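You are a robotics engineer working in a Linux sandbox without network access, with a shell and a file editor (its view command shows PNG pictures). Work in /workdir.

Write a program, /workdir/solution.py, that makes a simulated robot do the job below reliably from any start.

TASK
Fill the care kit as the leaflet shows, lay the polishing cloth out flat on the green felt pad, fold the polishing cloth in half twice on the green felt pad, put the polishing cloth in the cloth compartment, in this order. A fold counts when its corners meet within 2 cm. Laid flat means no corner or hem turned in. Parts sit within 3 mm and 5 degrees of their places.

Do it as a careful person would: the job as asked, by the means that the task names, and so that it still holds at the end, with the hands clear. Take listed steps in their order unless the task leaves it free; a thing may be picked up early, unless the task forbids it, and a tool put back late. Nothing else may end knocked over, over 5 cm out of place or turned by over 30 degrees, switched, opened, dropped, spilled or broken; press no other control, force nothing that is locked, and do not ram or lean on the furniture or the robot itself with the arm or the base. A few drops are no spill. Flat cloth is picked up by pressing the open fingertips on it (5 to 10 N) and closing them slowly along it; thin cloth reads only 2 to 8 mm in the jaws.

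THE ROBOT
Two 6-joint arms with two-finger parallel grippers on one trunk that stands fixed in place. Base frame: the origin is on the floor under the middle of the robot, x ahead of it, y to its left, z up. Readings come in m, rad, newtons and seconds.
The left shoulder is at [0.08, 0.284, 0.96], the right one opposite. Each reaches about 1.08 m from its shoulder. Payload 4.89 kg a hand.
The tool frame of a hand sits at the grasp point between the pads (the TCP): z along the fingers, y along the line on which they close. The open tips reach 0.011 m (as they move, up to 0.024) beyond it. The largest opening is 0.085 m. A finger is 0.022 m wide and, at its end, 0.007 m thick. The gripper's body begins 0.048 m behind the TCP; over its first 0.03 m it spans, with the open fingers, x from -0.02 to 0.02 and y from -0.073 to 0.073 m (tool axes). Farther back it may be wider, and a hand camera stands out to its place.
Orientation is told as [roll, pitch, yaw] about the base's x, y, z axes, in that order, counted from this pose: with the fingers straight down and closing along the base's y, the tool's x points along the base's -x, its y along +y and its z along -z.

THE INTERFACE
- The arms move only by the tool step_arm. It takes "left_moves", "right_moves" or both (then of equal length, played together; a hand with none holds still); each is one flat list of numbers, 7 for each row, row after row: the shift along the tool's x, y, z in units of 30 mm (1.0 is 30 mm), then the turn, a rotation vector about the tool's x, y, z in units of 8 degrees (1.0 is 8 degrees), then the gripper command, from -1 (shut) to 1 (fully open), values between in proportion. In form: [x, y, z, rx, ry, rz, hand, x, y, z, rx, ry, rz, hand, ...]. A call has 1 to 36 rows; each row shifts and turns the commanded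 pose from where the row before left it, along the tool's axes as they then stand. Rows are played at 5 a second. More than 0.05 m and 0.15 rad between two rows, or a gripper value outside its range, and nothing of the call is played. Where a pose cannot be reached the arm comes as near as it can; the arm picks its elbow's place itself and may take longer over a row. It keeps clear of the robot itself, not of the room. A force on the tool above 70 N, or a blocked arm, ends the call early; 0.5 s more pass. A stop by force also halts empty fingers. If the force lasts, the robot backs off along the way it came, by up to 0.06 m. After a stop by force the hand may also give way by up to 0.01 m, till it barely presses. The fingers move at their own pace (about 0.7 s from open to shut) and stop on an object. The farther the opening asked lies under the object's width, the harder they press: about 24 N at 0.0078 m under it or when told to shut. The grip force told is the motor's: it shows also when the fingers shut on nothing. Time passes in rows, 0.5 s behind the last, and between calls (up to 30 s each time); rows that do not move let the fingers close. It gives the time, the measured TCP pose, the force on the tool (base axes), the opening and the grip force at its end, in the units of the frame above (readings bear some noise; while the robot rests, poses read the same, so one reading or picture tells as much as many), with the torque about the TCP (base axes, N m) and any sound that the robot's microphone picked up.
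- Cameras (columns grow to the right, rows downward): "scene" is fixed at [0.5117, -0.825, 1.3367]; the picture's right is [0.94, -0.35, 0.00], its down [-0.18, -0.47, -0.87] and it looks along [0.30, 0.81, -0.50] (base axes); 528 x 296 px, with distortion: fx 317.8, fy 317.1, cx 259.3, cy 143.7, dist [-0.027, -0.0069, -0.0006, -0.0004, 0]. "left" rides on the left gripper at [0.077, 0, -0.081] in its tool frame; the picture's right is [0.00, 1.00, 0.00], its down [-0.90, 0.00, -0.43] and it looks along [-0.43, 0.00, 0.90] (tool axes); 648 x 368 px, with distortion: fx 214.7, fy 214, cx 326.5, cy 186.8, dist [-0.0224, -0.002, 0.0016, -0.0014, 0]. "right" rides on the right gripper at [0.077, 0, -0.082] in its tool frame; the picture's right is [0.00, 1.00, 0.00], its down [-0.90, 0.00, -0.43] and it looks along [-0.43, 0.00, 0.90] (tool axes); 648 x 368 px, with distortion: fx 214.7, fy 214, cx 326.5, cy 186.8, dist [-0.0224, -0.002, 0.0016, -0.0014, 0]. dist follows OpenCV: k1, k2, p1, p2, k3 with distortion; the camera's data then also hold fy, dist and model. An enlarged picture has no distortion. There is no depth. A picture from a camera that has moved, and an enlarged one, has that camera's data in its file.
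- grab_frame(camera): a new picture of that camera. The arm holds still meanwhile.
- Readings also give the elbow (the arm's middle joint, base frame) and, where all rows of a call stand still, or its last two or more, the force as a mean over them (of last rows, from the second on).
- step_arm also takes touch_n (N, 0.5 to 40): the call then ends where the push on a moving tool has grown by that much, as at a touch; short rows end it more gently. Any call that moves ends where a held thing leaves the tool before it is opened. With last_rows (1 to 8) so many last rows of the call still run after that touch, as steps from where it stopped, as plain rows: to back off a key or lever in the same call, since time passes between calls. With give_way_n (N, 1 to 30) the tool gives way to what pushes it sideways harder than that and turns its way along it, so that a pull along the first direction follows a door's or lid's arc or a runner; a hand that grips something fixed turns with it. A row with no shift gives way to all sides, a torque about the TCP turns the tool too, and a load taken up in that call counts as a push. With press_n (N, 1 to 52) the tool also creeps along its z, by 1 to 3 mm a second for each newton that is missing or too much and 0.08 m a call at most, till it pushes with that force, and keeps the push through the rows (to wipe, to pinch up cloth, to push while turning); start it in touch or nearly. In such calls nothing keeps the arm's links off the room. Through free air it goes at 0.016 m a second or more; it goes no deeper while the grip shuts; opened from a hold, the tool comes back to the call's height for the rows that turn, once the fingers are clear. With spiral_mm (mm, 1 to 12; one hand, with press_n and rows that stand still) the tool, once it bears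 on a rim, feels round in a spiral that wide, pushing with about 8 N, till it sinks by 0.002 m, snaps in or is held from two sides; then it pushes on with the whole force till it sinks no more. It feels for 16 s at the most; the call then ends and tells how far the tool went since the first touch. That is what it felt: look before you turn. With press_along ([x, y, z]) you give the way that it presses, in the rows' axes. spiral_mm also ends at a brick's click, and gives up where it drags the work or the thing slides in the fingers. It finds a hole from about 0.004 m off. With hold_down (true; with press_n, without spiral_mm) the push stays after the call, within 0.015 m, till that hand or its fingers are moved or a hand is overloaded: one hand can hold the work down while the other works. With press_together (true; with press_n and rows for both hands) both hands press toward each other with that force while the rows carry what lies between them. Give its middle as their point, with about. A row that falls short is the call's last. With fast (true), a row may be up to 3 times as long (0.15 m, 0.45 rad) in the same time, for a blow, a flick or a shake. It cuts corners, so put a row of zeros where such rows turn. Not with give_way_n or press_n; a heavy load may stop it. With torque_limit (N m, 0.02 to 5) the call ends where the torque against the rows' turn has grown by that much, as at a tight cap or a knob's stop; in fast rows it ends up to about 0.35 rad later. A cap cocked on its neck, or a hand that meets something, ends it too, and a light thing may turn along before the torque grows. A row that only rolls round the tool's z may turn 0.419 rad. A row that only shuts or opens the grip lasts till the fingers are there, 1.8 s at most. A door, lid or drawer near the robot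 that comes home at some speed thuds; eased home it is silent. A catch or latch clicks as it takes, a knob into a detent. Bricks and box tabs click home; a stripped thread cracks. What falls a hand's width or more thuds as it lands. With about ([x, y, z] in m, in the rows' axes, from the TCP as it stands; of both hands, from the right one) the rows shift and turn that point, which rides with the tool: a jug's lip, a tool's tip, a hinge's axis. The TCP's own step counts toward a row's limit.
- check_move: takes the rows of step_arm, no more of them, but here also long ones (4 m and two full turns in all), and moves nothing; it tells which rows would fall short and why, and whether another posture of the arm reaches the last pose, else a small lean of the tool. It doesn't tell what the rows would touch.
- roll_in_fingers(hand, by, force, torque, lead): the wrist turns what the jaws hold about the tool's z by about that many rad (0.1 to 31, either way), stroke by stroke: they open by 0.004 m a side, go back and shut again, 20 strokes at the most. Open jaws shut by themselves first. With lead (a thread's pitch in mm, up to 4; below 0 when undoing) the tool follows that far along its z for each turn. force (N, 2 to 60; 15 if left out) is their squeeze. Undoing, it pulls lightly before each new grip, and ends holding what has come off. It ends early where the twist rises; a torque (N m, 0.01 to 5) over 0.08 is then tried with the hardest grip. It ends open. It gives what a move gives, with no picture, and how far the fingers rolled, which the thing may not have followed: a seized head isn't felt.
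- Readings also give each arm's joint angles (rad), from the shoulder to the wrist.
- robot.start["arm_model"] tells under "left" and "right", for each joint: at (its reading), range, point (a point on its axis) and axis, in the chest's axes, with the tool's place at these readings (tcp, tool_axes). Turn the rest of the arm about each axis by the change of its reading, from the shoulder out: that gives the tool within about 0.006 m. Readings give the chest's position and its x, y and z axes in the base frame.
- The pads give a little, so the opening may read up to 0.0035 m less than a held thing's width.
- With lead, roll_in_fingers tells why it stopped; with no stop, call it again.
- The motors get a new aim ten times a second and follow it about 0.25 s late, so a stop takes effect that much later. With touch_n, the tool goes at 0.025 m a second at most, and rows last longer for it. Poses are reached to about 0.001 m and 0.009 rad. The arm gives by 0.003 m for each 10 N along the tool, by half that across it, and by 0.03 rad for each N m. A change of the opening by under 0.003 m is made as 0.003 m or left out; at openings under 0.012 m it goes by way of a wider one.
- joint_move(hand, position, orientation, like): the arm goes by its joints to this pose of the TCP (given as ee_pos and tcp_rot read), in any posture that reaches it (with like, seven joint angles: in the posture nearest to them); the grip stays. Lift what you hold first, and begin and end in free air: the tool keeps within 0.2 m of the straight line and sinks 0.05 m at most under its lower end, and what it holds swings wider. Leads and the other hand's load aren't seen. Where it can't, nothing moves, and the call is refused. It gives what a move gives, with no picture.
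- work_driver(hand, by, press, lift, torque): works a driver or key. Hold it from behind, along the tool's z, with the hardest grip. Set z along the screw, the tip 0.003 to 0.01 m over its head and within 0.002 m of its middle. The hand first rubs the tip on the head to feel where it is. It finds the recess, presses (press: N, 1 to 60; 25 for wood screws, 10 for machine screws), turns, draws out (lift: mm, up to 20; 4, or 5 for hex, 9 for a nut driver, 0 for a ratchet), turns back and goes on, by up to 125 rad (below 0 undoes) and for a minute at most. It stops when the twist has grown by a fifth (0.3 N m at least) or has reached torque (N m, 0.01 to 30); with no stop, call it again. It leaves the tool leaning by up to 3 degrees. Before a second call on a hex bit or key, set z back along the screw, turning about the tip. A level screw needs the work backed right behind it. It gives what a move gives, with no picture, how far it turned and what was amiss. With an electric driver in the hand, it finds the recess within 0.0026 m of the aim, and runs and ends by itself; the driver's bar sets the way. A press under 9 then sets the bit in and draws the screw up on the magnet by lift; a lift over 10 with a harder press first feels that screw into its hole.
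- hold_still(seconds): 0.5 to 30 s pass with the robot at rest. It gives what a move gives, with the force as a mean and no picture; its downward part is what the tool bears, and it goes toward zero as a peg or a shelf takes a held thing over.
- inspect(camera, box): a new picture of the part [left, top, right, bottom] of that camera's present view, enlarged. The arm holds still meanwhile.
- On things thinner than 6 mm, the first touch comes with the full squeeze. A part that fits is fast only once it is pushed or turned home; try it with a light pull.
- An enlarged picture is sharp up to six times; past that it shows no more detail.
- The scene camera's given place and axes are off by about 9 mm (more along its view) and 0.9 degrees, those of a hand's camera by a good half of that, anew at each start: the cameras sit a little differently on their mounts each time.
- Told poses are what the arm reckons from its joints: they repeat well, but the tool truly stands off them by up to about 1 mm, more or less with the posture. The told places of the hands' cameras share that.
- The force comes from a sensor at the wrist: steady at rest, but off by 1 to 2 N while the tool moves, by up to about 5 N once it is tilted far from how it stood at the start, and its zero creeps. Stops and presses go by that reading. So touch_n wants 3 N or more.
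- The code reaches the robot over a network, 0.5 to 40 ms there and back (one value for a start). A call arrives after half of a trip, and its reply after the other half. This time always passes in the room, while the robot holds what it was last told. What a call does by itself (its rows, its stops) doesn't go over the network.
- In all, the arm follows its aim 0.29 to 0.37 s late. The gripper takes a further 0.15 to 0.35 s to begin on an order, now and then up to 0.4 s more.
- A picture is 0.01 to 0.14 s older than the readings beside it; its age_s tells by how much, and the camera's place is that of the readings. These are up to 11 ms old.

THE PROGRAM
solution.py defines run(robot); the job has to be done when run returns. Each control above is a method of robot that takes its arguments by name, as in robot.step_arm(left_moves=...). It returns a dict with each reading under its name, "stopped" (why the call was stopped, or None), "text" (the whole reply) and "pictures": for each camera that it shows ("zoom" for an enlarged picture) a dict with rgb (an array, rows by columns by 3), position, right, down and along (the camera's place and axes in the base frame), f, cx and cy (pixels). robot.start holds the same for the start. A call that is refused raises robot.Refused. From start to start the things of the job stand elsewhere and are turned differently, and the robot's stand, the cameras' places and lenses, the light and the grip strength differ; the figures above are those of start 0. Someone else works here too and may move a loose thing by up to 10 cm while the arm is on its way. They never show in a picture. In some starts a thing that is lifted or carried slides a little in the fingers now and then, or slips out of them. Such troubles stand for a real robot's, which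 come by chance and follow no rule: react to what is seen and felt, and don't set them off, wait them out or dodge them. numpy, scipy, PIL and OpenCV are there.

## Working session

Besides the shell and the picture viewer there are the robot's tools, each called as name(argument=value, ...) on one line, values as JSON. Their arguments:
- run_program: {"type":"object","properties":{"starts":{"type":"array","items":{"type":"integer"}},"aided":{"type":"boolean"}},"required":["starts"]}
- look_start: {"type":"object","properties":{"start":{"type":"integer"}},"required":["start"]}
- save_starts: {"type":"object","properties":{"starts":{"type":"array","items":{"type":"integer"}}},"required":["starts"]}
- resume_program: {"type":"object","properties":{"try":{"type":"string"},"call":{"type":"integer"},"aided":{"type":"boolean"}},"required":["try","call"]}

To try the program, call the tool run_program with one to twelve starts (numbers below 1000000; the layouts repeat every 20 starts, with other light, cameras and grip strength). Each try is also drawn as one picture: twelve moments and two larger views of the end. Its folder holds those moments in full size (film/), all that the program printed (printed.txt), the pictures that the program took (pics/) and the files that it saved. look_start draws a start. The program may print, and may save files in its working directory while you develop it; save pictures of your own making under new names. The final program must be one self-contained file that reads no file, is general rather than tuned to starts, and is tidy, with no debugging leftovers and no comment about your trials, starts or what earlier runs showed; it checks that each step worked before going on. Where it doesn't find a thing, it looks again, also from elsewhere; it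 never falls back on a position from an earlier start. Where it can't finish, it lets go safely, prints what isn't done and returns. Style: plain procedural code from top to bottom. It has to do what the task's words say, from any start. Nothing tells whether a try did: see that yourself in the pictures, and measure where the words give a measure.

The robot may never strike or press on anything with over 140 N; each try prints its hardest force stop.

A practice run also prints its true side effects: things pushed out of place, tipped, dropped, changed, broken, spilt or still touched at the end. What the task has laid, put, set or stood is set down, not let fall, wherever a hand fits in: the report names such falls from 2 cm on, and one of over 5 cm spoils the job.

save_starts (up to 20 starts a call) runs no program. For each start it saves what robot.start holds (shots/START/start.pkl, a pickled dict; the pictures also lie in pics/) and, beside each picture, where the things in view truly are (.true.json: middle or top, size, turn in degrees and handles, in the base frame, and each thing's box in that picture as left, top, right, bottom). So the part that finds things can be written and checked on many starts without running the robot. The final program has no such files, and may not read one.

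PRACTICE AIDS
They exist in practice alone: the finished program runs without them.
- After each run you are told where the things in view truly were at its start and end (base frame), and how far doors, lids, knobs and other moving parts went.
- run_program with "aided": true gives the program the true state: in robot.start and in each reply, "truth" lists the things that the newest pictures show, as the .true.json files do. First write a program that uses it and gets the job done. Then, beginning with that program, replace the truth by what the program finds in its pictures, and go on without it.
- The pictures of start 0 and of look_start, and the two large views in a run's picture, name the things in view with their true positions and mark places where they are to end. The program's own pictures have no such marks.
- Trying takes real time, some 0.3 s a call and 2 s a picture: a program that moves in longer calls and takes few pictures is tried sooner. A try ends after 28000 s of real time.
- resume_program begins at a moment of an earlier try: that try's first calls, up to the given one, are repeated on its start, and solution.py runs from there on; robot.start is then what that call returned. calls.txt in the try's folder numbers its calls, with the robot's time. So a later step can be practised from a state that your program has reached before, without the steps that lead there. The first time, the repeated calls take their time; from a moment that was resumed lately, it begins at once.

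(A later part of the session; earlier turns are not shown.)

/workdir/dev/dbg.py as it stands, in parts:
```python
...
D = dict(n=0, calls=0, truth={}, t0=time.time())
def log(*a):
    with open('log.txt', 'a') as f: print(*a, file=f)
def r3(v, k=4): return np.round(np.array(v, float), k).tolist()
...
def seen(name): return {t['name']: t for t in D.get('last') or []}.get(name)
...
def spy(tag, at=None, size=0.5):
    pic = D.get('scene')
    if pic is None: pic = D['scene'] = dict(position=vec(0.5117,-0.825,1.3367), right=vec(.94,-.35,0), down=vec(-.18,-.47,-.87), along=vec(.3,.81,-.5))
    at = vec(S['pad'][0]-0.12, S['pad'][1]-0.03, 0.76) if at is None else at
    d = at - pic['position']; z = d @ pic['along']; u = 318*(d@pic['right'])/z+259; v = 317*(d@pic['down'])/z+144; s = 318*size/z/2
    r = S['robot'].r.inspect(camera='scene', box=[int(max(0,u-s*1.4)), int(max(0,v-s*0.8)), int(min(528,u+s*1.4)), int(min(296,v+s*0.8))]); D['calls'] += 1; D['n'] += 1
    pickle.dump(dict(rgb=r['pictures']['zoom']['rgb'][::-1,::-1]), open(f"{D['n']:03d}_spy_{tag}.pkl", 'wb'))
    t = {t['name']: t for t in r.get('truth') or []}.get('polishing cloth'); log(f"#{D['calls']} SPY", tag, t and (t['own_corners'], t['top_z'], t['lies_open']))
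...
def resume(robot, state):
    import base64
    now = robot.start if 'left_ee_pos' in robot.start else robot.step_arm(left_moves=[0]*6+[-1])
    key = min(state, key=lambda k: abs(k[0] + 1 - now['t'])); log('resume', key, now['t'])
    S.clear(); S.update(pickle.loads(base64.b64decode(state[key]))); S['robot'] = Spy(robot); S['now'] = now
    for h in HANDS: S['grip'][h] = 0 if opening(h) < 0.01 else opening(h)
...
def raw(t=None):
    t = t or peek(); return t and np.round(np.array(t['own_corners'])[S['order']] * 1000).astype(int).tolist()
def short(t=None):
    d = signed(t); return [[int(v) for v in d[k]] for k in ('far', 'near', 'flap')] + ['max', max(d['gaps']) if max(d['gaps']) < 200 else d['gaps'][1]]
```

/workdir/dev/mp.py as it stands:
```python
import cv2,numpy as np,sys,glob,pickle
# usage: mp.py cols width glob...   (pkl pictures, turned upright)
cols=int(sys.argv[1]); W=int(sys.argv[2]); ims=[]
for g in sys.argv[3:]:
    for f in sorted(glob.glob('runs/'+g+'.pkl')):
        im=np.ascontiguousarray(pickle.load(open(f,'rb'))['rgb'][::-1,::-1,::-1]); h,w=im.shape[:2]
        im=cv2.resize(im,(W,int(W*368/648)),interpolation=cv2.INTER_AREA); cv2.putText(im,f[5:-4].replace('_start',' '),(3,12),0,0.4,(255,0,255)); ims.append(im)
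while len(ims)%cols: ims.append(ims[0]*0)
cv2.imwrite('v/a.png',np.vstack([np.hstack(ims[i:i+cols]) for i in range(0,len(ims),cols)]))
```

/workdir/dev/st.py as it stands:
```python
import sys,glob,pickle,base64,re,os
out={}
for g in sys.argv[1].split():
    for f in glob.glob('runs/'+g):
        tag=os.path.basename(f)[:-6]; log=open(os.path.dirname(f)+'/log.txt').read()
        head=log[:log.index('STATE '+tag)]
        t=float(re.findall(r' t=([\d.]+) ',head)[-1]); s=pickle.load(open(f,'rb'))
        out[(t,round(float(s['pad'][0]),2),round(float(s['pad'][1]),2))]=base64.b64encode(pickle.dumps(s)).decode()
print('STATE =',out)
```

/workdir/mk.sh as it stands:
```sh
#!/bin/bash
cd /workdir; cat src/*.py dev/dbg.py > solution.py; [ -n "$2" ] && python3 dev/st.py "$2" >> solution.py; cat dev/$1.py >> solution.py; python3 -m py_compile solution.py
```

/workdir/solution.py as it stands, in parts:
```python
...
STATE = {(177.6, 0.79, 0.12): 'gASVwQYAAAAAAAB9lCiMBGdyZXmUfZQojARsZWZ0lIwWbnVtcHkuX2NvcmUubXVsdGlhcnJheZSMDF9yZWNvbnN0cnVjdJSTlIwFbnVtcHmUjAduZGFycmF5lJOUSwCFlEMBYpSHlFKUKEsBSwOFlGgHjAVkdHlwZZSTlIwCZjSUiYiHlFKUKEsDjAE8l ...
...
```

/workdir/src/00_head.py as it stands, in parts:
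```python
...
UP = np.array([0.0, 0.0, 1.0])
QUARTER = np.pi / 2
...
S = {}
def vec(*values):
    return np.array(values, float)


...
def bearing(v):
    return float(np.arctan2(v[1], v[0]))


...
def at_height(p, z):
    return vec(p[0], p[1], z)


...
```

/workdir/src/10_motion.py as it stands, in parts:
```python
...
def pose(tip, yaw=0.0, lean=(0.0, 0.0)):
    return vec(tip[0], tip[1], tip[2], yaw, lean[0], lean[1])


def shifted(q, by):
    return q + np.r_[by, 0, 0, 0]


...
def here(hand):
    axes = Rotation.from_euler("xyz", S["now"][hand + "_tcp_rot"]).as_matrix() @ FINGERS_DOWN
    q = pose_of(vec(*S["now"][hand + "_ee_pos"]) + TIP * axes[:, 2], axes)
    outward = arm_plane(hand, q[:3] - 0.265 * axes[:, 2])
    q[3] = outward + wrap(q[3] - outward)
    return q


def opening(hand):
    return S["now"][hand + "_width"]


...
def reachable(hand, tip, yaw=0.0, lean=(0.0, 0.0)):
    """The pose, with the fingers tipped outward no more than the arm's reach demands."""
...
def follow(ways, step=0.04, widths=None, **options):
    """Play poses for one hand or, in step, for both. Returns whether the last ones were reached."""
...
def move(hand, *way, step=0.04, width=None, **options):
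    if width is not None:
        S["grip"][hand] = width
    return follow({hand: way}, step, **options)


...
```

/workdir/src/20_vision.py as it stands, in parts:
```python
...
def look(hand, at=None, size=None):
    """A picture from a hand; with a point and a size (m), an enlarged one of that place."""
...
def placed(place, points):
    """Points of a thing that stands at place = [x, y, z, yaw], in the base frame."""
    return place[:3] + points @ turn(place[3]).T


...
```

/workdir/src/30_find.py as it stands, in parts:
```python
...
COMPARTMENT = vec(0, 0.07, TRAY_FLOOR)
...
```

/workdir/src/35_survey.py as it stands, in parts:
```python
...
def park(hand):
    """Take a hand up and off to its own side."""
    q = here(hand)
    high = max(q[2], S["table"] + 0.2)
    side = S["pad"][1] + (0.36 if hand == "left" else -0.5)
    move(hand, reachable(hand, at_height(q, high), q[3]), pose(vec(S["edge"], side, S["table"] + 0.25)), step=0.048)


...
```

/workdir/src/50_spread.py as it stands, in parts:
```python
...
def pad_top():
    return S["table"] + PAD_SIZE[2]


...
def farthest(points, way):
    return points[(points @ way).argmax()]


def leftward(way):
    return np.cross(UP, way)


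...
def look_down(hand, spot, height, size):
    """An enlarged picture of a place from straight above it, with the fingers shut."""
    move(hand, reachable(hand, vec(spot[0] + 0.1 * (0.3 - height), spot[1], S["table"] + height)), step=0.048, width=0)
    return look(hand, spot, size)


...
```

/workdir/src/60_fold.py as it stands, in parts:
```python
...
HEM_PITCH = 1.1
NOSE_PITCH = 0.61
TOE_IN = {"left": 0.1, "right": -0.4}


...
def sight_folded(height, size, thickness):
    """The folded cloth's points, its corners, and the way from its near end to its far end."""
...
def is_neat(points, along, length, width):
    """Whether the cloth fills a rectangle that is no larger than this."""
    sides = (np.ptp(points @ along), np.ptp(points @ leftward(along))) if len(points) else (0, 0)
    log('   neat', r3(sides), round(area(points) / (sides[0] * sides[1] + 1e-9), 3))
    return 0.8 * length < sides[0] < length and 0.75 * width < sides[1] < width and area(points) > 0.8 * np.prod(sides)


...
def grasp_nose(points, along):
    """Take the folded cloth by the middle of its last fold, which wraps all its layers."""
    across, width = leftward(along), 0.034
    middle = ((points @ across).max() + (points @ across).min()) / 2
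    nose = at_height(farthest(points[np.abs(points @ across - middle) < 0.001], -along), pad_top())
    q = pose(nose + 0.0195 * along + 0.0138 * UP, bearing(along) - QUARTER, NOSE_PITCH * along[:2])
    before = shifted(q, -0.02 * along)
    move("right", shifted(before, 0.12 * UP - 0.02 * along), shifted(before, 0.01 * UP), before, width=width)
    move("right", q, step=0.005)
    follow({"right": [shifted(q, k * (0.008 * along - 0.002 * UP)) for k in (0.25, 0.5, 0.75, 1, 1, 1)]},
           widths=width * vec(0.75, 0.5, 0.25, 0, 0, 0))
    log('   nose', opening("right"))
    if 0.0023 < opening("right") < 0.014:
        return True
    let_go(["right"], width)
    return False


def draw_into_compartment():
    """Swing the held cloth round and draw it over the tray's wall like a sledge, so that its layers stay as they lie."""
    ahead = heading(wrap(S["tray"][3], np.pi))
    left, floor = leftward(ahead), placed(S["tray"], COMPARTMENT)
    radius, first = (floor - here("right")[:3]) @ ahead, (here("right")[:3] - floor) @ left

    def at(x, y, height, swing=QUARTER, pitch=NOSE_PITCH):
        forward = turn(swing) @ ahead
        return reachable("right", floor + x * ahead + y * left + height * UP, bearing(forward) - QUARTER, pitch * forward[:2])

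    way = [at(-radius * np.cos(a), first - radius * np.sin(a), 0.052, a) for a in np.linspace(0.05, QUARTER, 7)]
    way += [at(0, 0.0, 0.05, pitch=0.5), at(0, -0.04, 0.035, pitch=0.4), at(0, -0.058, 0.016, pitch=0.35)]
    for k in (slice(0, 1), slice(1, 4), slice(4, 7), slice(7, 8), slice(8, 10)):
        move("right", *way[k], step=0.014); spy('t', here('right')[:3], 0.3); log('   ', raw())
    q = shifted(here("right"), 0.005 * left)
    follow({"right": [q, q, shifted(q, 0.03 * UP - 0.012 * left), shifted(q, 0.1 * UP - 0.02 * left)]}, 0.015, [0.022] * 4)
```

resume_program(try="053_start41", call=84, aided=true)

```text
start 41: the program ran to its end; ended at 196 s after 9 calls; force stops 0; side effects: none; picture: runs/054_start41/film.png
truly, at the start (base frame, m): cork block middle [0.743, -0.076, 0.755], turned -88.0 degrees; wax tin middle [0.747, -0.001, 0.756], turned 93.0 degrees; wax brush middle [0.668, -0.162, 0.77], turned -174.0 degrees; oil bottle middle [0.734, -0.317, 0.786], turned 154.0 degrees; yellow wax stick middle [0.839, -0.391, 0.771], turned 150.0 degrees; red wax stick middle [0.675, -0.275, 0.771], turned -86.0 degrees; black wax stick middle [0.673, -0.094, 0.771], turned -63.0 degrees; polishing cloth middle [0.89, 0.503, 0.758], its own corners [[0.814, 0.563, 0.756], [0.79, 0.495, 0.749], [0.984, 0.458, 0.741], [0.955, 0.592, 0.741]], 27% lying open; green felt pad top [0.845, 0.215, 0.743], turned -90.0 degrees; cloth compartment top [0.912, -0.1, 0.746], turned -90.0 degrees
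truly, at the end (base frame, m): cork block middle [0.743, -0.076, 0.755], turned -88.0 degrees; wax tin middle [0.747, -0.001, 0.756], turned 93.0 degrees; wax brush middle [0.668, -0.162, 0.77], turned -174.0 degrees; oil bottle middle [0.734, -0.317, 0.786], turned 154.0 degrees; yellow wax stick middle [0.839, -0.391, 0.771], turned 150.0 degrees; red wax stick middle [0.675, -0.275, 0.771], turned -86.0 degrees; black wax stick middle [0.673, -0.094, 0.771], turned -63.0 degrees; polishing cloth middle [0.84, 0.123, 0.746], its own corners [[0.908, 0.196, 0.744], [0.909, 0.192, 0.744], [0.9, 0.196, 0.747], [0.909, 0.195, 0.747]], 25% lying open; green felt pad top [0.845, 0.215, 0.743], turned -90.0 degrees; cloth compartment top [0.912, -0.1, 0.746], turned -90.0 degrees; care kit tray middle [0.912, -0.17, 0.757], turned -90.0 degrees
[[-2, 4, 0], [9, -1, 0], [-4, 2, 3], 'max', 11] True
nose failed
```

```bash
cd /workdir; cat runs/054_start41/log.txt; python3 dev/mp.py 2 700 '054_start41/*'
```

```text
resume (177.1, 0.8, 0.17) 177.9
#1 t=179.3 sight_folded/park r q=[0.5939, -0.3349, 0.9896, 0.005, 0.002, -0.003] F=[-0.6, 0.1, 0.1] w=0.03  
#2 t=180.5 sight_folded/look_down l q=[0.7735, 0.1305, 0.9596, -0.002, 0.005, 0.004] F=[0.7, 0.0, -0.2] w=0.0  
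#3 PIC 001_look_down left
   cloth ([[0.905, 0.196, 0.744], [0.907, 0.192, 0.744], [0.897, 0.196, 0.747], [0.906, 0.195, 0.747]], 0.762, 0.26) [3, 4, 4, 9, 9, 11]
   corners [[0.898, 0.189], [0.762, 0.186], [0.765, 0.04], [0.909, 0.046]] blunt 0.018 area 0.234
   neat [0.1475, 0.1484] 0.925
#4 t=184.4 park l q=[0.5936, 0.5249, 0.9886, -0.002, -0.004, -0.002] F=[0.5, 0.3, -0.5] w=0.0  
#5 t=189.1 grasp_nose r q=[0.761, 0.1133, 0.7565, -1.5416, 0.6067, 0.0198] F=[0.1, -0.8, -0.5] w=0.034  
#6 t=190.6 grasp_nose r q=[0.7791, 0.1132, 0.7572, -1.5396, 0.6046, 0.021] F=[0.1, -0.2, -0.1] w=0.034  
#7 t=192.4 grasp_nose r q=[0.7868, 0.1144, 0.7555, -1.539, 0.6167, 0.0196] F=[-1.4, -0.2, 2.0] w=0.0023  
   nose 0.0023
#8 t=194.1 let_go/set_grip r q=[0.7868, 0.1142, 0.7551, -1.541, 0.6167, 0.0184] F=[0.1, -0.6, 1.7] w=0.0343  
#9 t=195.5 grasp_nose/let_go r q=[0.7787, 0.1141, 0.8466, -1.539, 0.6177, 0.0196] F=[0.3, -1.0, -1.4] w=0.0343  
```

```bash
cd /workdir; cat >> dev/dbg.py <<'E'
def side(tag, at, size=0.1):
    pic = look('left', at, size)
E
python3 - <<'E'
s=open('src/60_fold.py').read()
s=s.replace('''    move("right", q, step=0.005)
    follow({"right": [shifted(q, k * (0.008 * along''','''    side('a', nose); move("right", q, step=0.005); side('a', nose)
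    follow({"right": [shifted(q, k * (0.008 * along''')
s=s.replace('''    log('   nose', opening("right"))
    if 0.0023 <''','''    log('   nose', opening("right")); side('a', nose)
    if 0.0015 <''')
open('src/60_fold.py','w').write(s)
E
cat > dev/r_stow.py <<'E'
def run(robot):
    resume(robot, STATE)
    p, c, along = sight_folded(0.22, 0.36, 0.005); print(short(), is_neat(p, along, 0.175, 0.175))
    move('left', pose(vec(c[1][0] + 0.06, c[1][1] + 0.15, 0.80), -1.57 - 0.5, (0, -0.9)))
    if not grasp_nose(p, along): return print('nose failed')
    print('w', opening('right'), raw()); park('left')
    draw_into_compartment(); look_down('right', placed(S['tray'], COMPARTMENT), 0.2, 0.3); print(short(), r3(np.mean(raw(seen('polishing cloth')), 0) - 1000 * placed(S['tray'], COMPARTMENT), 0))
    print(S['now']['t'], round(time.time() - D['t0']))
E
./mk.sh r_stow '053_start41/packet.state'
```

```text
(no output)
```

resume_program(try="053_start41", call=84, aided=true)

```text
start 41: the program ran to its end; ended at 213 s after 30 calls; force stops 0; side effects: none; picture: runs/055_start41/film.png
truly, at the start (base frame, m): cork block middle [0.743, -0.076, 0.755], turned -88.0 degrees; wax tin middle [0.747, -0.001, 0.756], turned 93.0 degrees; wax brush middle [0.668, -0.162, 0.77], turned -174.0 degrees; oil bottle middle [0.734, -0.317, 0.786], turned 154.0 degrees; yellow wax stick middle [0.839, -0.391, 0.771], turned 150.0 degrees; red wax stick middle [0.675, -0.275, 0.771], turned -86.0 degrees; black wax stick middle [0.673, -0.094, 0.771], turned -63.0 degrees; polishing cloth middle [0.89, 0.503, 0.758], its own corners [[0.814, 0.563, 0.756], [0.79, 0.495, 0.749], [0.984, 0.458, 0.741], [0.955, 0.592, 0.741]], 27% lying open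; green felt pad top [0.845, 0.215, 0.743], turned -90.0 degrees; cloth compartment top [0.912, -0.1, 0.746], turned -90.0 degrees
truly, at the end (base frame, m): cork block middle [0.743, -0.076, 0.755], turned -88.0 degrees; wax tin middle [0.747, -0.001, 0.756], turned 93.0 degrees; wax brush middle [0.668, -0.162, 0.77], turned -174.0 degrees; oil bottle middle [0.734, -0.317, 0.786], turned 154.0 degrees; yellow wax stick middle [0.839, -0.391, 0.771], turned 150.0 degrees; red wax stick middle [0.675, -0.275, 0.771], turned -86.0 degrees; black wax stick middle [0.673, -0.094, 0.771], turned -63.0 degrees; polishing cloth middle [0.908, -0.101, 0.751], its own corners [[0.851, -0.021, 0.748], [0.854, -0.018, 0.747], [0.855, -0.038, 0.75], [0.858, -0.022, 0.752]], 22% lying open; green felt pad top [0.845, 0.215, 0.743], turned -90.0 degrees; cloth compartment top [0.912, -0.1, 0.746], turned -90.0 degrees; care kit tray middle [0.912, -0.17, 0.757], turned -90.0 degrees; leaflet middle [1.179, -0.189, 0.873], turned -91.0 degrees
[[-2, 4, 0], [9, -1, 0], [-4, 2, 3], 'max', 11] True
w 0.0023 [[909, 197, 744], [910, 195, 747], [901, 196, 747], [910, 192, 744]]
[[-3, -3, 1], [3, 16, 2], [4, -10, 4], 'max', 20] [-56.0, 74.0, 4.0]
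213.4 155
```

```bash
cd /workdir; cut -c1-170 runs/055_start41/log.txt; python3 dev/mp.py 3 520 '055_start41/00[2-9]*' '055_start41/01*'
```

```text
resume (177.8, 0.84, 0.21) 177.9
#1 t=179.0 sight_folded/park r q=[0.644, -0.285, 0.9894, 0.005, 0.002, -0.005] F=[-0.4, 0.3, -0.7] w=0.03  
#2 t=179.8 sight_folded/look_down l q=[0.8226, 0.1401, 0.9594, -0.003, 0.003, 0.005] F=[0.8, 0.5, -0.3] w=0.0  
#3 PIC 001_look_down left
   cloth ([[0.905, 0.196, 0.744], [0.907, 0.192, 0.744], [0.897, 0.196, 0.747], [0.906, 0.195, 0.747]], 0.762, 0.26) [3, 4, 4, 9, 9, 11]
   corners [[0.903, 0.195], [0.765, 0.193], [0.766, 0.047], [0.91, 0.05]] blunt 0.016 area 0.249
   neat [0.147, 0.1493] 0.98
#4 t=185.0  l q=[0.8247, 0.3415, 0.7992, -2.0707, 0.0015, -0.9079] F=[0.4, 2.0, -0.1] w=0.0  
#5 t=189.7 grasp_nose r q=[0.7645, 0.1189, 0.7559, -1.557, 0.6089, 0.0084] F=[-0.1, -0.6, -0.8] w=0.034  
#6 PIC 002_side left
#7 t=191.2 grasp_nose r q=[0.7823, 0.1196, 0.7557, -1.557, 0.6079, 0.0084] F=[0.1, -0.6, 0.1] w=0.034  
#8 PIC 003_side left
#9 t=193.2 grasp_nose r q=[0.7908, 0.1209, 0.7543, -1.548, 0.6068, 0.0138] F=[-0.8, -0.9, -0.3] w=0.0023  
   nose 0.0023
#10 PIC 004_side left
#12 t=198.4 park l q=[0.6437, 0.5748, 0.9896, 0.004, 0.001, 0.0] F=[0.6, -0.3, -0.2] w=0.0  
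#13 t=199.8 draw_into_compartment r q=[0.791, 0.1148, 0.7974, -1.524, 0.6103, 0.0286] F=[-0.2, -1.0, -0.7] w=0.0023  
#14 SPY t ([[0.898, 0.195, 0.744], [0.899, 0.191, 0.744], [0.879, 0.195, 0.746], [0.898, 0.193, 0.748]], 0.81, 0.23)
    [[898, 195, 744], [898, 193, 748], [879, 195, 746], [899, 191, 744]]
#16 t=202.4 draw_into_compartment r q=[0.8281, 0.0337, 0.7976, -0.7601, 0.4233, 0.4406] F=[-0.7, 0.1, -0.6] w=0.0023  
#17 SPY t ([[0.846, 0.17, 0.744], [0.85, 0.168, 0.744], [0.835, 0.157, 0.749], [0.849, 0.167, 0.748]], 0.81, 0.2)
    [[846, 170, 744], [849, 167, 748], [835, 157, 749], [850, 168, 744]]
#19 t=204.9 draw_into_compartment r q=[0.9114, 0.0022, 0.7971, 0.0036, 0.0031, 0.611] F=[-1.5, 0.9, 0.1] w=0.0023  
#20 SPY t ([[0.824, 0.115, 0.744], [0.828, 0.117, 0.744], [0.829, 0.097, 0.748], [0.829, 0.115, 0.746]], 0.809, 0.16)
    [[824, 115, 744], [829, 115, 746], [829, 97, 748], [828, 117, 744]]
#22 t=207.3 draw_into_compartment r q=[0.9111, -0.0995, 0.7957, 0.0012, -0.0037, 0.503] F=[-1.3, 1.7, -0.2] w=0.0023  
#23 SPY t ([[0.842, 0.026, 0.765], [0.845, 0.019, 0.751], [0.847, 0.01, 0.78], [0.849, 0.027, 0.769]], 0.809, 0.19)
    [[842, 25, 765], [849, 27, 768], [847, 10, 780], [845, 18, 750]]
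#25 t=209.2 draw_into_compartment r q=[0.9108, -0.1566, 0.7614, 0.0004, 0.0019, 0.347] F=[-1.3, 1.1, -0.3] w=0.0023  
#26 SPY t ([[0.85, -0.019, 0.748], [0.853, -0.017, 0.747], [0.855, -0.037, 0.75], [0.857, -0.02, 0.752]], 0.775, 0.21)
    [[850, -19, 748], [857, -20, 752], [855, -37, 750], [853, -17, 747]]
#28 t=211.9 draw_into_compartment r q=[0.911, -0.1725, 0.861, 0.0003, 0.0019, 0.346] F=[-1.1, 0.7, -1.1] w=0.0224  
#29 t=213.4 look_down r q=[0.9207, -0.0985, 0.9399, -0.0008, 0.1481, 0.0565] F=[-0.4, -0.7, -0.2] w=0.0  
#30 PIC 010_look_down right
```

View /workdir/v/a.png

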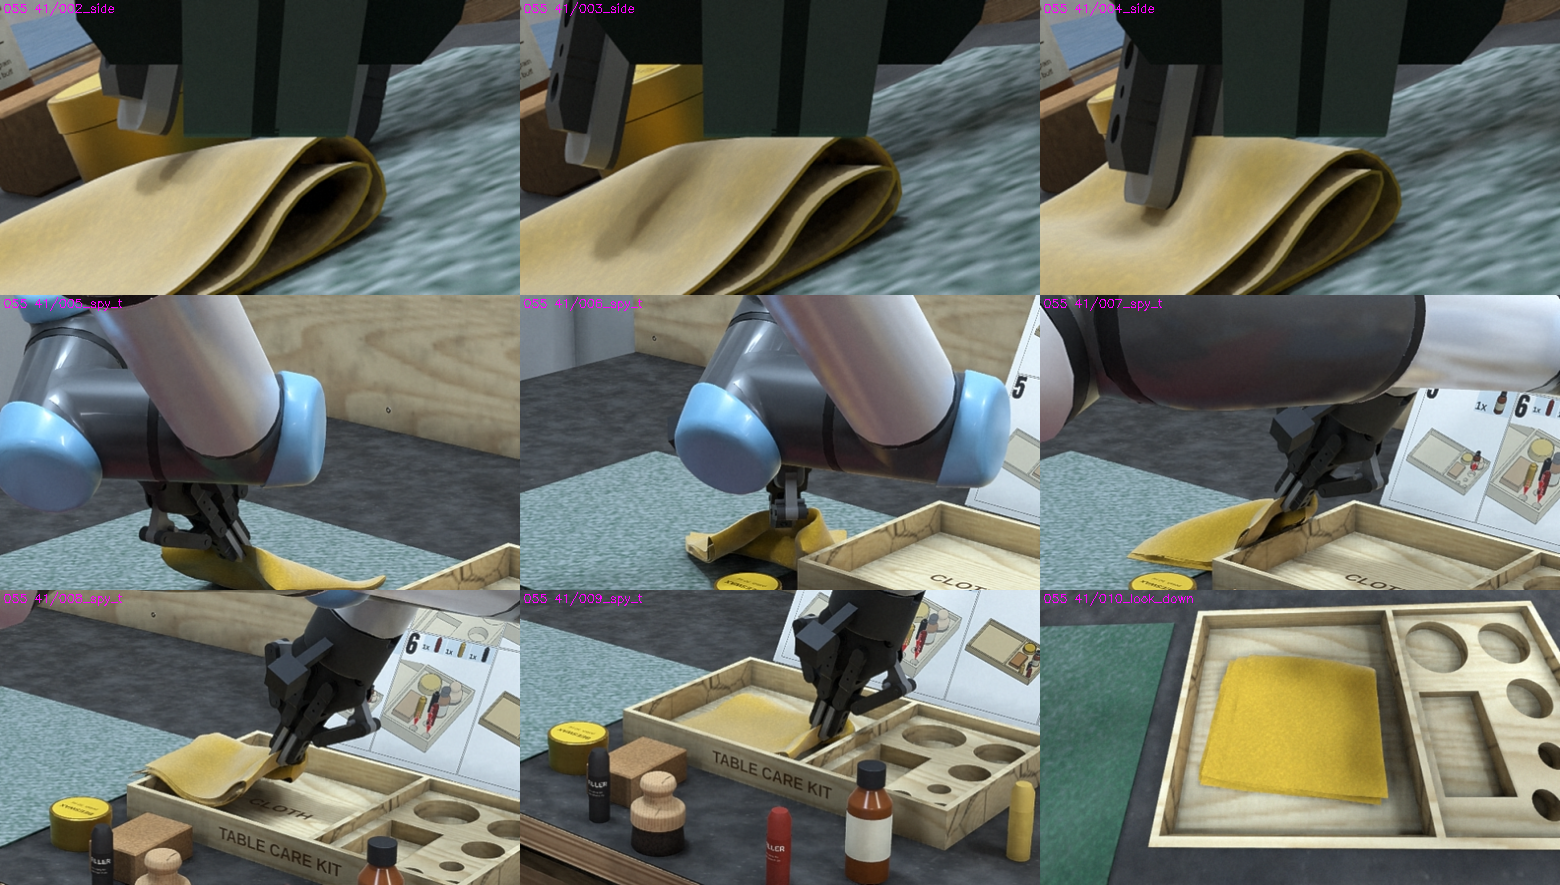

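```bash
cd /workdir; for d in runs/053*; do echo $d; grep -h "max" $d/printed.txt; done; grep -h "grasp \[" runs/053*/log.txt
```

```text
runs/053_start41
[[-1, 4, 4], [-5, 1, 2], [-290, -6, -21], 'max', 6] True
[[-2, 4, 0], [9, -1, 0], [-4, 2, 3], 'max', 11] True
runs/053_start43
[[-2, 8, 0], [-5, -1, 5], [-290, 0, -18], 'max', 8] True
[[0, 5, 0], [8, -4, -2], [-2, 0, 2], 'max', 9] True
[[0, 6, -3], [-5, 10, -1], [26, -86, 2], 'max', 98] [59.0, 99.0, 1.0]
runs/053_start44
[[-3, 3, 1], [-4, -1, 5], [-292, -5, -18], 'max', 6] True
[[-3, 2, 1], [5, -2, -1], [-2, -1, 2], 'max', 7] True
[[15, 2, 0], [-11, 13, 0], [68, -94, 3], 'max', 129] [35.0, 106.0, 1.0]
runs/053_start45
[[-3, 6, 1], [-4, 0, 3], [-290, -5, -18], 'max', 7] True
[[-3, 4, 1], [8, -2, -1], [-4, 2, 2], 'max', 11] True
runs/053_start46
[[0, 4, 1], [-4, 0, 3], [-288, -5, -20], 'max', 5] True
[[-1, 5, 1], [11, -4, 0], [1, -2, 2], 'max', 12] True
runs/053_start48
[[7, -14, 4], [-16, -3, 18], [-278, 12, -27], 'max', 24] True
[[6, -10, 2], [136, 63, -7], [-70, -24, 4], 'max', 150] True
[[9, -9, 1], [143, 51, -6], [-68, -25, 4], 'max', 152] [32.0, 47.0, 4.0]
   grasp [0.634, 0.17, 0.742] [0.908, 0.175, 0.742] [[908, 196, 748], [615, 188, 758], [619, 188, 755], [910, 191, 744]]
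   grasp [0.583, 0.16, 0.742] [0.856, 0.162, 0.742] [[859, 184, 744], [565, 175, 759], [568, 177, 756], [861, 176, 744]]
   grasp [0.585, 0.16, 0.742] [0.859, 0.164, 0.742] [[860, 185, 745], [567, 175, 757], [567, 177, 756], [863, 182, 744]]
   grasp [0.585, 0.161, 0.742] [0.857, 0.165, 0.742] [[858, 185, 745], [567, 176, 757], [570, 177, 755], [861, 180, 744]]
   grasp [0.585, 0.161, 0.743] [0.858, 0.164, 0.743] [[858, 185, 745], [565, 174, 759], [569, 176, 756], [858, 181, 744]]
   grasp [0.635, 0.16, 0.742] [0.901, 0.156, 0.742] [[905, 158, 748], [617, 176, 753], [633, 168, 709], [899, 173, 744]]
```

```bash
cd /workdir; python3 - <<'E'
s=open('src/60_fold.py').read()
s=s.replace("side('a', nose); move(\"right\", q, step=0.005); side('a', nose)","move(\"right\", q, step=0.005)").replace("; side('a', nose)","")
s=s.replace("k * (0.008 * along - 0.002 * UP)","k * (PUSH * along - 0.002 * UP)")
s=s.replace('NOSE_PITCH = 0.61\n','NOSE_PITCH = 0.61\nPUSH = 0.018\n')
open('src/60_fold.py','w').write(s)
E
cat > dev/r_stow.py <<'E'
def run(robot):
    resume(robot, STATE)
    p, c, along = sight_folded(0.22, 0.36, 0.005); print(short(), is_neat(p, along, 0.175, 0.175))
    move('left', pose(vec(c[1][0] + 0.05, c[1][1] + 0.08, 0.83), -1.57, (0, -1.1)))
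    at = c[1] + vec(0.06, 0, 0.02); side('a', at, 0.2)
    if not grasp_nose(p, along): return print('nose failed')
    print('w', opening('right'), raw()); side('a', at, 0.2)
    q = here('right')
    for z, pitch in ((0.02, 0.75), (0.043, 0.9), (0.043, 0.61), (0.0, 0.61)):
        move('right', pose(q[:3] + z * UP - 0.3 * z * along, q[3], pitch * along[:2]), step=0.014); side('a', at, 0.2); print(z, pitch, short())
    print(S['now']['t'], round(time.time() - D['t0']))
E
./mk.sh r_stow '053_start41/packet.state'
```

```text
(no output)
```

resume_program(try="053_start41", call=84, aided=true)

```text
start 41: the program ran to its end; ended at 198 s after 18 calls; force stops 0; side effects: polishing cloth is still touched; picture: runs/056_start41/film.png
truly, at the start (base frame, m): cork block middle [0.743, -0.076, 0.755], turned -88.0 degrees; wax tin middle [0.747, -0.001, 0.756], turned 93.0 degrees; wax brush middle [0.668, -0.162, 0.77], turned -174.0 degrees; oil bottle middle [0.734, -0.317, 0.786], turned 154.0 degrees; yellow wax stick middle [0.839, -0.391, 0.771], turned 150.0 degrees; red wax stick middle [0.675, -0.275, 0.771], turned -86.0 degrees; black wax stick middle [0.673, -0.094, 0.771], turned -63.0 degrees; polishing cloth middle [0.89, 0.503, 0.758], its own corners [[0.814, 0.563, 0.756], [0.79, 0.495, 0.749], [0.984, 0.458, 0.741], [0.955, 0.592, 0.741]], 27% lying open; green felt pad top [0.845, 0.215, 0.743], turned -90.0 degrees; cloth compartment top [0.912, -0.1, 0.746], turned -90.0 degrees
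truly, at the end (base frame, m): cork block middle [0.743, -0.076, 0.755], turned -88.0 degrees; wax tin middle [0.747, -0.001, 0.756], turned 93.0 degrees; wax brush middle [0.668, -0.162, 0.77], turned -174.0 degrees; oil bottle middle [0.734, -0.317, 0.786], turned 154.0 degrees; yellow wax stick middle [0.839, -0.391, 0.771], turned 150.0 degrees; red wax stick middle [0.675, -0.275, 0.771], turned -86.0 degrees; black wax stick middle [0.673, -0.094, 0.771], turned -63.0 degrees; polishing cloth middle [0.832, 0.121, 0.749], its own corners [[0.887, 0.19, 0.745], [0.897, 0.186, 0.744], [0.884, 0.188, 0.747], [0.89, 0.187, 0.747]], 20% lying open; green felt pad top [0.845, 0.215, 0.743], turned -90.0 degrees; cloth compartment top [0.912, -0.1, 0.746], turned -90.0 degrees; care kit tray middle [0.912, -0.17, 0.757], turned -90.0 degrees
[[-2, 4, 0], [9, -1, 0], [-4, 2, 3], 'max', 11] True
w 0.0033 [[908, 197, 744], [907, 192, 747], [900, 193, 747], [909, 193, 744]]
0.02 0.75 [[-4, 3, 1], [6, -1, 1], [-6, -3, 3], 'max', 11]
0.043 0.9 [[-12, 3, 1], [7, -1, 0], [-10, -3, 4], 'max', 20]
0.043 0.61 [[-12, 3, 1], [6, -1, 1], [-10, -2, 3], 'max', 19]
0.0 0.61 [[-10, 4, 1], [6, -1, 0], [-5, 0, 2], 'max', 13]
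197.9 68
```

```bash
cd /workdir; python3 dev/mp.py 3 520 '056_start41/00[2-9]*' '056_start41/01*'
```

```text
(no output)
```

View /workdir/v/a.png

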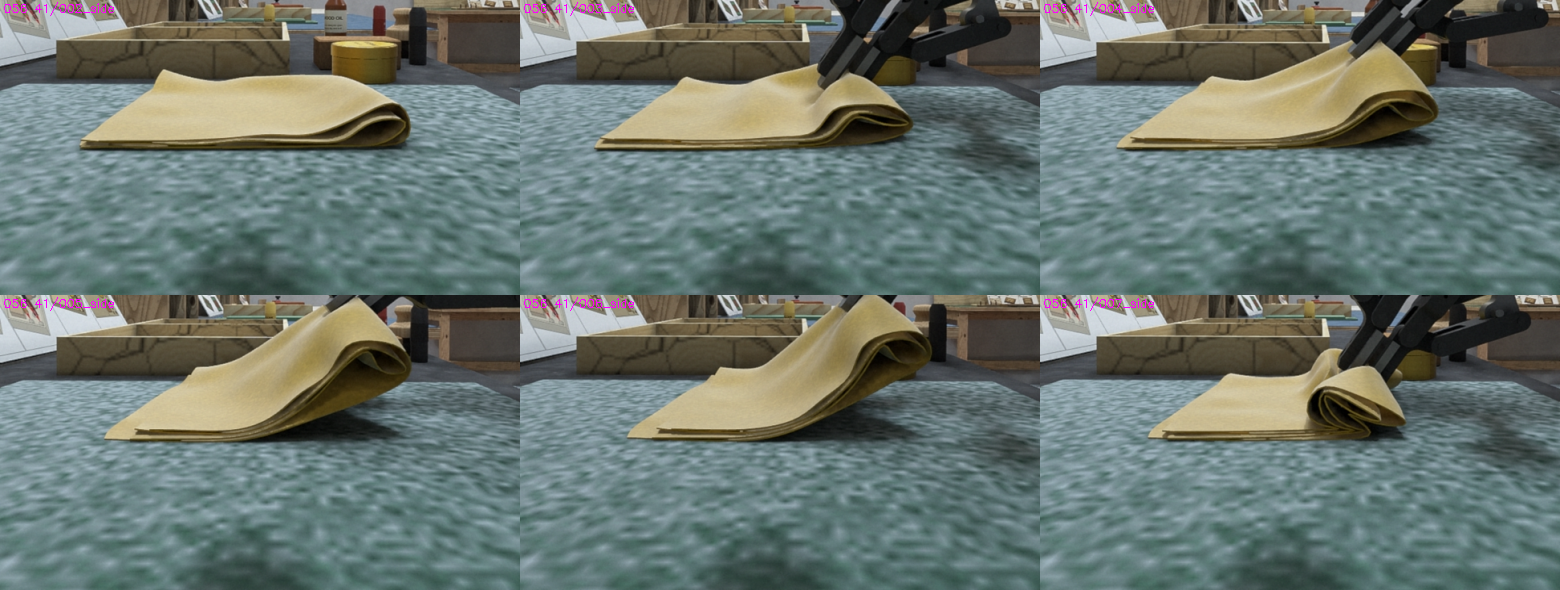

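```bash
cd /workdir; python3 - <<'E'
s=open('src/60_fold.py').read()
s=s.replace("k * (PUSH * along - 0.002 * UP)","k * (0.012 * along - 0.005 * UP)").replace('PUSH = 0.018\n','').replace("nose + 0.0195 * along","nose + 0.013 * along")
s=s.replace('''    for k in (slice(0, 1), slice(1, 4), slice(4, 7), slice(7, 8), slice(8, 10)):
        move("right", *way[k], step=0.014); spy('t', here('right')[:3], 0.3); log('   ', raw())
''','''    for k in (slice(0, 1), slice(1, 10)):
        move("right", *way[k], step=0.014); print('   ', raw())
''')
open('src/60_fold.py','w').write(s)
E
cat > dev/r_stow.py <<'E'
def stroke2(hand, spot, shift):
    q = reachable(hand, spot + shift + 0.02 * UP)
    q = shifted(q, -shift - 0.02 * UP)
    move(hand, reachable(hand, q[:3] + 0.1 * UP), shifted(q, 0.02 * UP), width=0)
    move(hand, shifted(q, -0.008 * UP), step=0.004, touch_n=3)
    q = shifted(here(hand), -0.0005 * UP)
    move(hand, q, shifted(q, shift), step=0.006)
    move(hand, shifted(q, shift + 0.01 * UP), reachable(hand, q[:3] + shift + 0.1 * UP))
def run(robot):
    resume(robot, STATE)
    p, c, along = sight_folded(0.22, 0.36, 0.005); print(short(), is_neat(p, along, 0.175, 0.175)); park('left')
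    if not grasp_nose(p, along): return print('nose failed')
    print('w', opening('right'), raw())
    draw_into_compartment(); F = placed(S['tray'], COMPARTMENT)
    look_down('right', F, 0.2, 0.3); print(short(), r3(np.mean(raw(seen('polishing cloth')), 0) - 1000 * F, 0))
    for k in range(2):
        stroke2('right', F + vec(-0.03, 0.04, 0), vec(0, 0.01, 0))
        look_down('right', F, 0.2, 0.3); print(short(), r3(np.mean(raw(seen('polishing cloth')), 0) - 1000 * F, 0))
    print(S['now']['t'], round(time.time() - D['t0']))
E
./mk.sh r_stow '053_start41/packet.state'
```

```text
(no output)
```

resume_program(try="053_start41", call=84, aided=true)

```text
start 41: the program ran to its end; ended at 220 s after 27 calls; force stops 0; side effects: none; picture: runs/057_start41/film.png
truly, at the start (base frame, m): cork block middle [0.743, -0.076, 0.755], turned -88.0 degrees; wax tin middle [0.747, -0.001, 0.756], turned 93.0 degrees; wax brush middle [0.668, -0.162, 0.77], turned -174.0 degrees; oil bottle middle [0.734, -0.317, 0.786], turned 154.0 degrees; yellow wax stick middle [0.839, -0.391, 0.771], turned 150.0 degrees; red wax stick middle [0.675, -0.275, 0.771], turned -86.0 degrees; black wax stick middle [0.673, -0.094, 0.771], turned -63.0 degrees; polishing cloth middle [0.89, 0.503, 0.758], its own corners [[0.814, 0.563, 0.756], [0.79, 0.495, 0.749], [0.984, 0.458, 0.741], [0.955, 0.592, 0.741]], 27% lying open; green felt pad top [0.845, 0.215, 0.743], turned -90.0 degrees; cloth compartment top [0.912, -0.1, 0.746], turned -90.0 degrees
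truly, at the end (base frame, m): cork block middle [0.743, -0.076, 0.755], turned -88.0 degrees; wax tin middle [0.747, -0.001, 0.756], turned 93.0 degrees; wax brush middle [0.668, -0.162, 0.77], turned -174.0 degrees; oil bottle middle [0.734, -0.317, 0.786], turned 154.0 degrees; yellow wax stick middle [0.839, -0.391, 0.771], turned 150.0 degrees; red wax stick middle [0.675, -0.275, 0.771], turned -86.0 degrees; black wax stick middle [0.673, -0.094, 0.771], turned -63.0 degrees; polishing cloth middle [0.903, -0.08, 0.752], its own corners [[0.846, -0.006, 0.747], [0.849, -0.006, 0.747], [0.848, -0.021, 0.75], [0.85, -0.006, 0.752]], 20% lying open; green felt pad top [0.845, 0.215, 0.743], turned -90.0 degrees; cloth compartment top [0.912, -0.1, 0.746], turned -90.0 degrees; care kit tray middle [0.912, -0.17, 0.757], turned -90.0 degrees; leaflet middle [1.179, -0.189, 0.873], turned -91.0 degrees
[[-2, 4, 0], [9, -1, 0], [-4, 2, 3], 'max', 11] True
w 0.0023 [[908, 196, 744], [908, 194, 747], [900, 196, 747], [909, 192, 744]]
    [[898, 196, 744], [898, 194, 748], [878, 197, 746], [899, 192, 744]]
    [[846, -20, 748], [850, -21, 752], [846, -39, 750], [849, -18, 747]]
[[-2, -3, 1], [3, 17, 2], [2, -10, 4], 'max', 20] [-63.0, 76.0, 4.0]
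[[-2, -2, 1], [3, 17, 2], [2, -10, 4], 'max', 20] [-63.0, 85.0, 4.0]
[[-3, 0, 0], [2, 15, 2], [2, -8, 4], 'max', 15] [-63.0, 89.0, 4.0]
219.6 281
```

```bash
cd /workdir; grep stroke2 runs/057_start41/log.txt | cut -c1-150; python3 dev/mp.py 3 520 '057_start41/00[2-9]*' '057_start41/01*'
```

```text
#16 t=205.9 stroke2 r q=[0.8811, -0.0582, 0.7656, 0.004, 0.002, 0.007] F=[-0.5, 0.7, -0.5] w=0.0  
#17 t=207.9 stroke2 r q=[0.8819, -0.0587, 0.7496, 0.002, 0.003, 0.007] F=[-1.5, 0.7, 0.5] w=0.0 stopped in row 7 (right hand): the force on the tool c
#18 t=209.2 stroke2 r q=[0.8818, -0.0489, 0.7492, 0.002, 0.002, 0.003] F=[-0.5, -1.1, 1.7] w=0.0  
#19 t=210.6 stroke2 r q=[0.8822, -0.0488, 0.8482, 0.0002, 0.037, 0.01] F=[-0.6, 0.6, -0.3] w=0.0  
#22 t=213.7 stroke2 r q=[0.8814, -0.0587, 0.7655, -0.002, 0.004, 0.002] F=[-1.1, 0.6, -0.3] w=0.0  
#23 t=215.6 stroke2 r q=[0.8816, -0.0586, 0.7495, -0.004, 0.005, 0.002] F=[-0.8, 0.4, 1.0] w=0.0 stopped in row 7 (right hand): the force on the tool 
#24 t=216.8 stroke2 r q=[0.8817, -0.0497, 0.7493, -0.004, 0.005, -0.0] F=[-0.4, -0.8, 2.3] w=0.0  
#25 t=218.3 stroke2 r q=[0.8818, -0.0483, 0.8481, 0.0033, 0.0299, 0.0191] F=[-1.8, 0.5, -0.7] w=0.0  
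```

View /workdir/v/a.png

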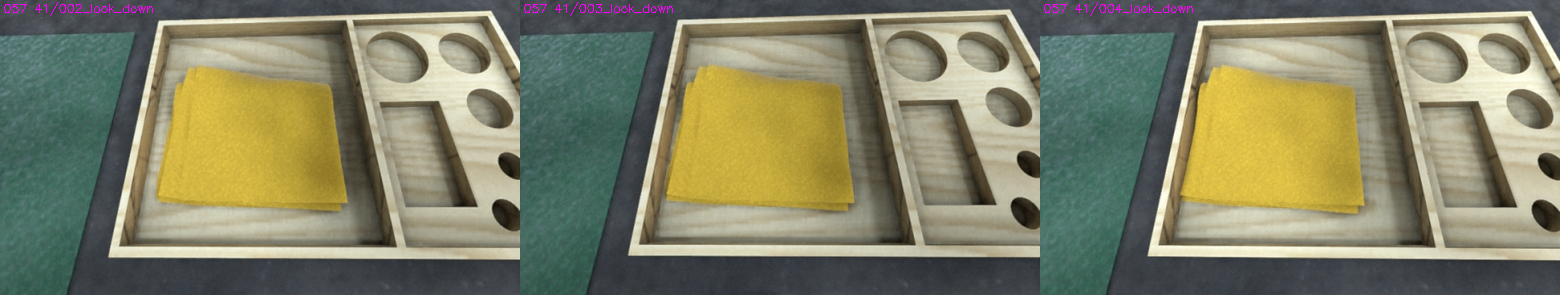

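```bash
cd /workdir; cat > dev/r_stow.py <<'E'
def grasp_nose(points, along, width, pitch, start, push):
    across = leftward(along)
    middle = ((points @ across).max() + (points @ across).min()) / 2
    nose = at_height(farthest(points[np.abs(points @ across - middle) < 0.001], -along), pad_top())
    z = (width / 2 + 0.0072) * np.sin(pitch)
    q = pose(nose + start * along + z * UP, bearing(along) - QUARTER, pitch * along[:2])
    before = shifted(q, -0.02 * along)
    move("right", shifted(before, 0.12 * UP - 0.02 * along), shifted(before, 0.01 * UP), before, width=width)
    move("right", q, step=0.005); side('a', AT, 0.2)
    follow({"right": [shifted(q, k * (push * along - 0.4 * width * np.sin(pitch) * UP)) for k in (0.0, 0.2, 0.5, 0.8, 1, 1, 1)]},
           widths=width * vec(0.75, 0.5, 0.25, 0, 0, 0, 0))
    log('   nose', opening("right"))
    return True
def run(robot):
    global AT
    resume(robot, STATE)
    p, c, along = sight_folded(0.22, 0.36, 0.005); print(short())
    move('left', pose(vec(c[1][0] + 0.05, c[1][1] + 0.08, 0.83), -1.57, (0, -1.1)))
    AT = c[1] + vec(0.06, 0, 0.02)
    grasp_nose(p, along, 0.024, 0.75, 0.010, 0.006)
    print('w', opening('right'), raw()); side('a', AT, 0.2)
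    q = here('right')
    for z, pitch, back in ((0.047, 0.75, 0), (0.047, 0.75, 0.04)):
        move('right', pose(q[:3] + z * UP - back * along, q[3], pitch * along[:2]), step=0.014); side('a', AT, 0.2); print(z, pitch, short(), opening('right'))
    print(S['now']['t'], round(time.time() - D['t0']))
E
./mk.sh r_stow '053_start41/packet.state'
```

```text
(no output)
```

resume_program(try="053_start41", call=84, aided=true)

```text
start 41: the program ran to its end; ended at 196 s after 14 calls; force stops 0; side effects: polishing cloth is still touched; picture: runs/058_start41/film.png
truly, at the start (base frame, m): cork block middle [0.743, -0.076, 0.755], turned -88.0 degrees; wax tin middle [0.747, -0.001, 0.756], turned 93.0 degrees; wax brush middle [0.668, -0.162, 0.77], turned -174.0 degrees; oil bottle middle [0.734, -0.317, 0.786], turned 154.0 degrees; yellow wax stick middle [0.839, -0.391, 0.771], turned 150.0 degrees; red wax stick middle [0.675, -0.275, 0.771], turned -86.0 degrees; black wax stick middle [0.673, -0.094, 0.771], turned -63.0 degrees; polishing cloth middle [0.89, 0.503, 0.758], its own corners [[0.814, 0.563, 0.756], [0.79, 0.495, 0.749], [0.984, 0.458, 0.741], [0.955, 0.592, 0.741]], 27% lying open; green felt pad top [0.845, 0.215, 0.743], turned -90.0 degrees; cloth compartment top [0.912, -0.1, 0.746], turned -90.0 degrees
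truly, at the end (base frame, m): cork block middle [0.743, -0.076, 0.755], turned -88.0 degrees; wax tin middle [0.747, -0.001, 0.756], turned 93.0 degrees; wax brush middle [0.668, -0.162, 0.77], turned -174.0 degrees; oil bottle middle [0.734, -0.317, 0.786], turned 154.0 degrees; yellow wax stick middle [0.839, -0.391, 0.771], turned 150.0 degrees; red wax stick middle [0.675, -0.275, 0.771], turned -86.0 degrees; black wax stick middle [0.673, -0.094, 0.771], turned -63.0 degrees; polishing cloth middle [0.791, 0.122, 0.76], its own corners [[0.859, 0.193, 0.744], [0.86, 0.189, 0.744], [0.838, 0.196, 0.746], [0.858, 0.19, 0.748]], 23% lying open; green felt pad top [0.845, 0.215, 0.743], turned -90.0 degrees; cloth compartment top [0.912, -0.1, 0.746], turned -90.0 degrees; care kit tray middle [0.912, -0.17, 0.757], turned -90.0 degrees
[[-2, 4, 0], [9, -1, 0], [-4, 2, 3], 'max', 11]
w 0.002 [[908, 196, 744], [908, 194, 747], [894, 199, 747], [908, 192, 744]]
0.047 0.75 [[-1, 4, 0], [20, -5, 2], [-12, 2, 3], 'max', 23] 0.002
0.047 0.75 [[-1, 4, 0], [20, -6, 2], [-12, 2, 3], 'max', 23] 0.002
196.2 104
```

```bash
cd /workdir; grep "nose" runs/058_start41/log.txt | cut -c1-150; python3 dev/mp.py 2 600 '058_start41/00[2-9]*' '058_start41/01*'
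```

```text
#5 t=189.5 grasp_nose r q=[0.7546, 0.1188, 0.7554, -1.5538, 0.7499, 0.0094] F=[-0.9, -1.1, 1.4] w=0.0241  
#6 t=191.1 grasp_nose r q=[0.7734, 0.1197, 0.7556, -1.5518, 0.7489, 0.0109] F=[-0.4, -0.9, -0.7] w=0.0241  
#8 t=193.3 grasp_nose r q=[0.7788, 0.121, 0.7526, -1.5586, 0.7538, 0.0191] F=[-2.8, -1.5, 5.5] w=0.002  
   nose 0.002
```

View /workdir/v/a.png

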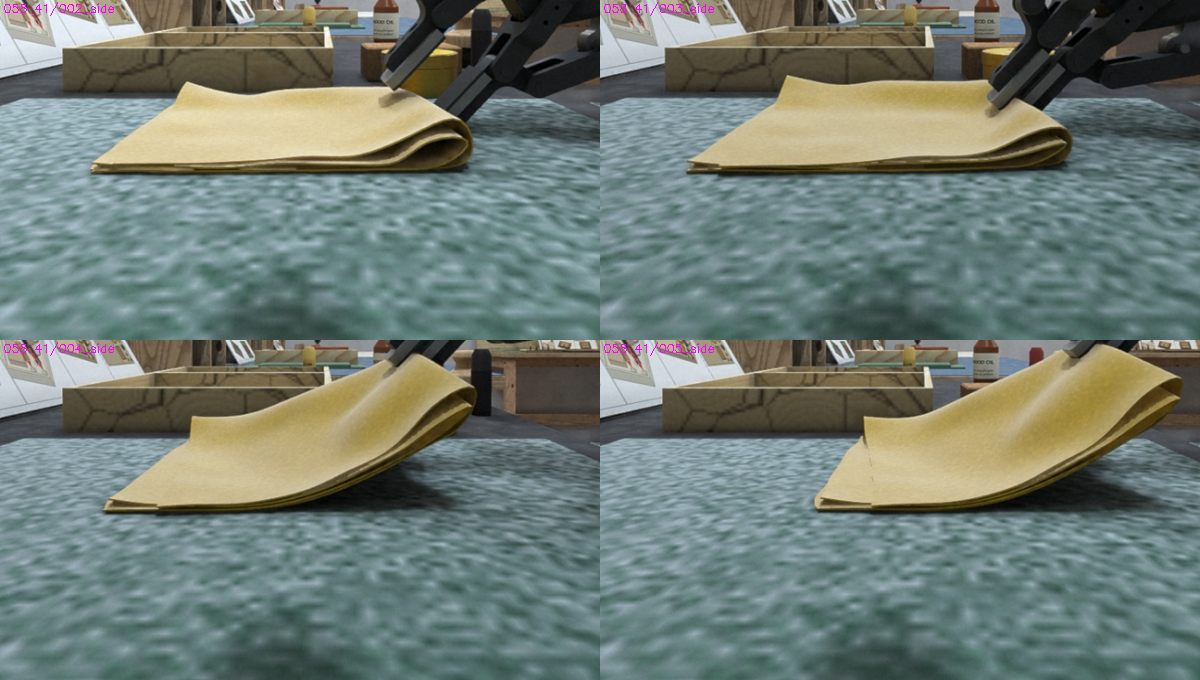

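```bash
cd /workdir; cat > dev/r_stow.tpl <<'E'
def grasp_nose(points, along, width, pitch, start, push, down):
    across = leftward(along)
    middle = ((points @ across).max() + (points @ across).min()) / 2
    nose = at_height(farthest(points[np.abs(points @ across - middle) < 0.001], -along), pad_top())
    z = (width / 2 + 0.0072) * np.sin(pitch)
    q = pose(nose + start * along + z * UP, bearing(along) - QUARTER, pitch * along[:2])
    before = shifted(q, -0.025 * along)
    move("right", shifted(before, 0.12 * UP - 0.02 * along), shifted(before, 0.01 * UP), before, width=width)
    move("right", q, step=0.005); side('a', AT, 0.2)
    follow({"right": [shifted(q, k * (push * along - down * UP)) for k in (0.25, 0.5, 0.75, 1, 1, 1)]},
           widths=width * vec(0.75, 0.5, 0.25, 0, 0, 0))
    return True
def run(robot):
    global AT
    resume(robot, STATE)
    p, c, along = sight_folded(0.22, 0.36, 0.005)
    move('left', pose(vec(c[1][0] + 0.05, c[1][1] + 0.08, 0.83), -1.57, (0, -1.1)))
    AT = c[1] + vec(0.06, 0, 0.02)
    grasp_nose(p, along, PARAMS)
    side('a', AT, 0.2); print('w', opening('right'), S['now']['right_wrist_force'], short())
    q = here('right')
    move('right', shifted(q, 0.043 * UP), shifted(q, 0.043 * UP - 0.02 * along), step=0.014); side('a', AT, 0.2); print(short(), opening('right'))
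E
cat > dev/v.sh <<'E'
cd /workdir; sed "s/PARAMS/$1/" dev/r_stow.tpl > dev/r_stow.py; ./mk.sh r_stow "${2:-053_start41}/packet.state"
E
chmod +x dev/v.sh; dev/v.sh "0.030, 0.85, 0.026, 0.010, 0.004"
```

```text
(no output)
```

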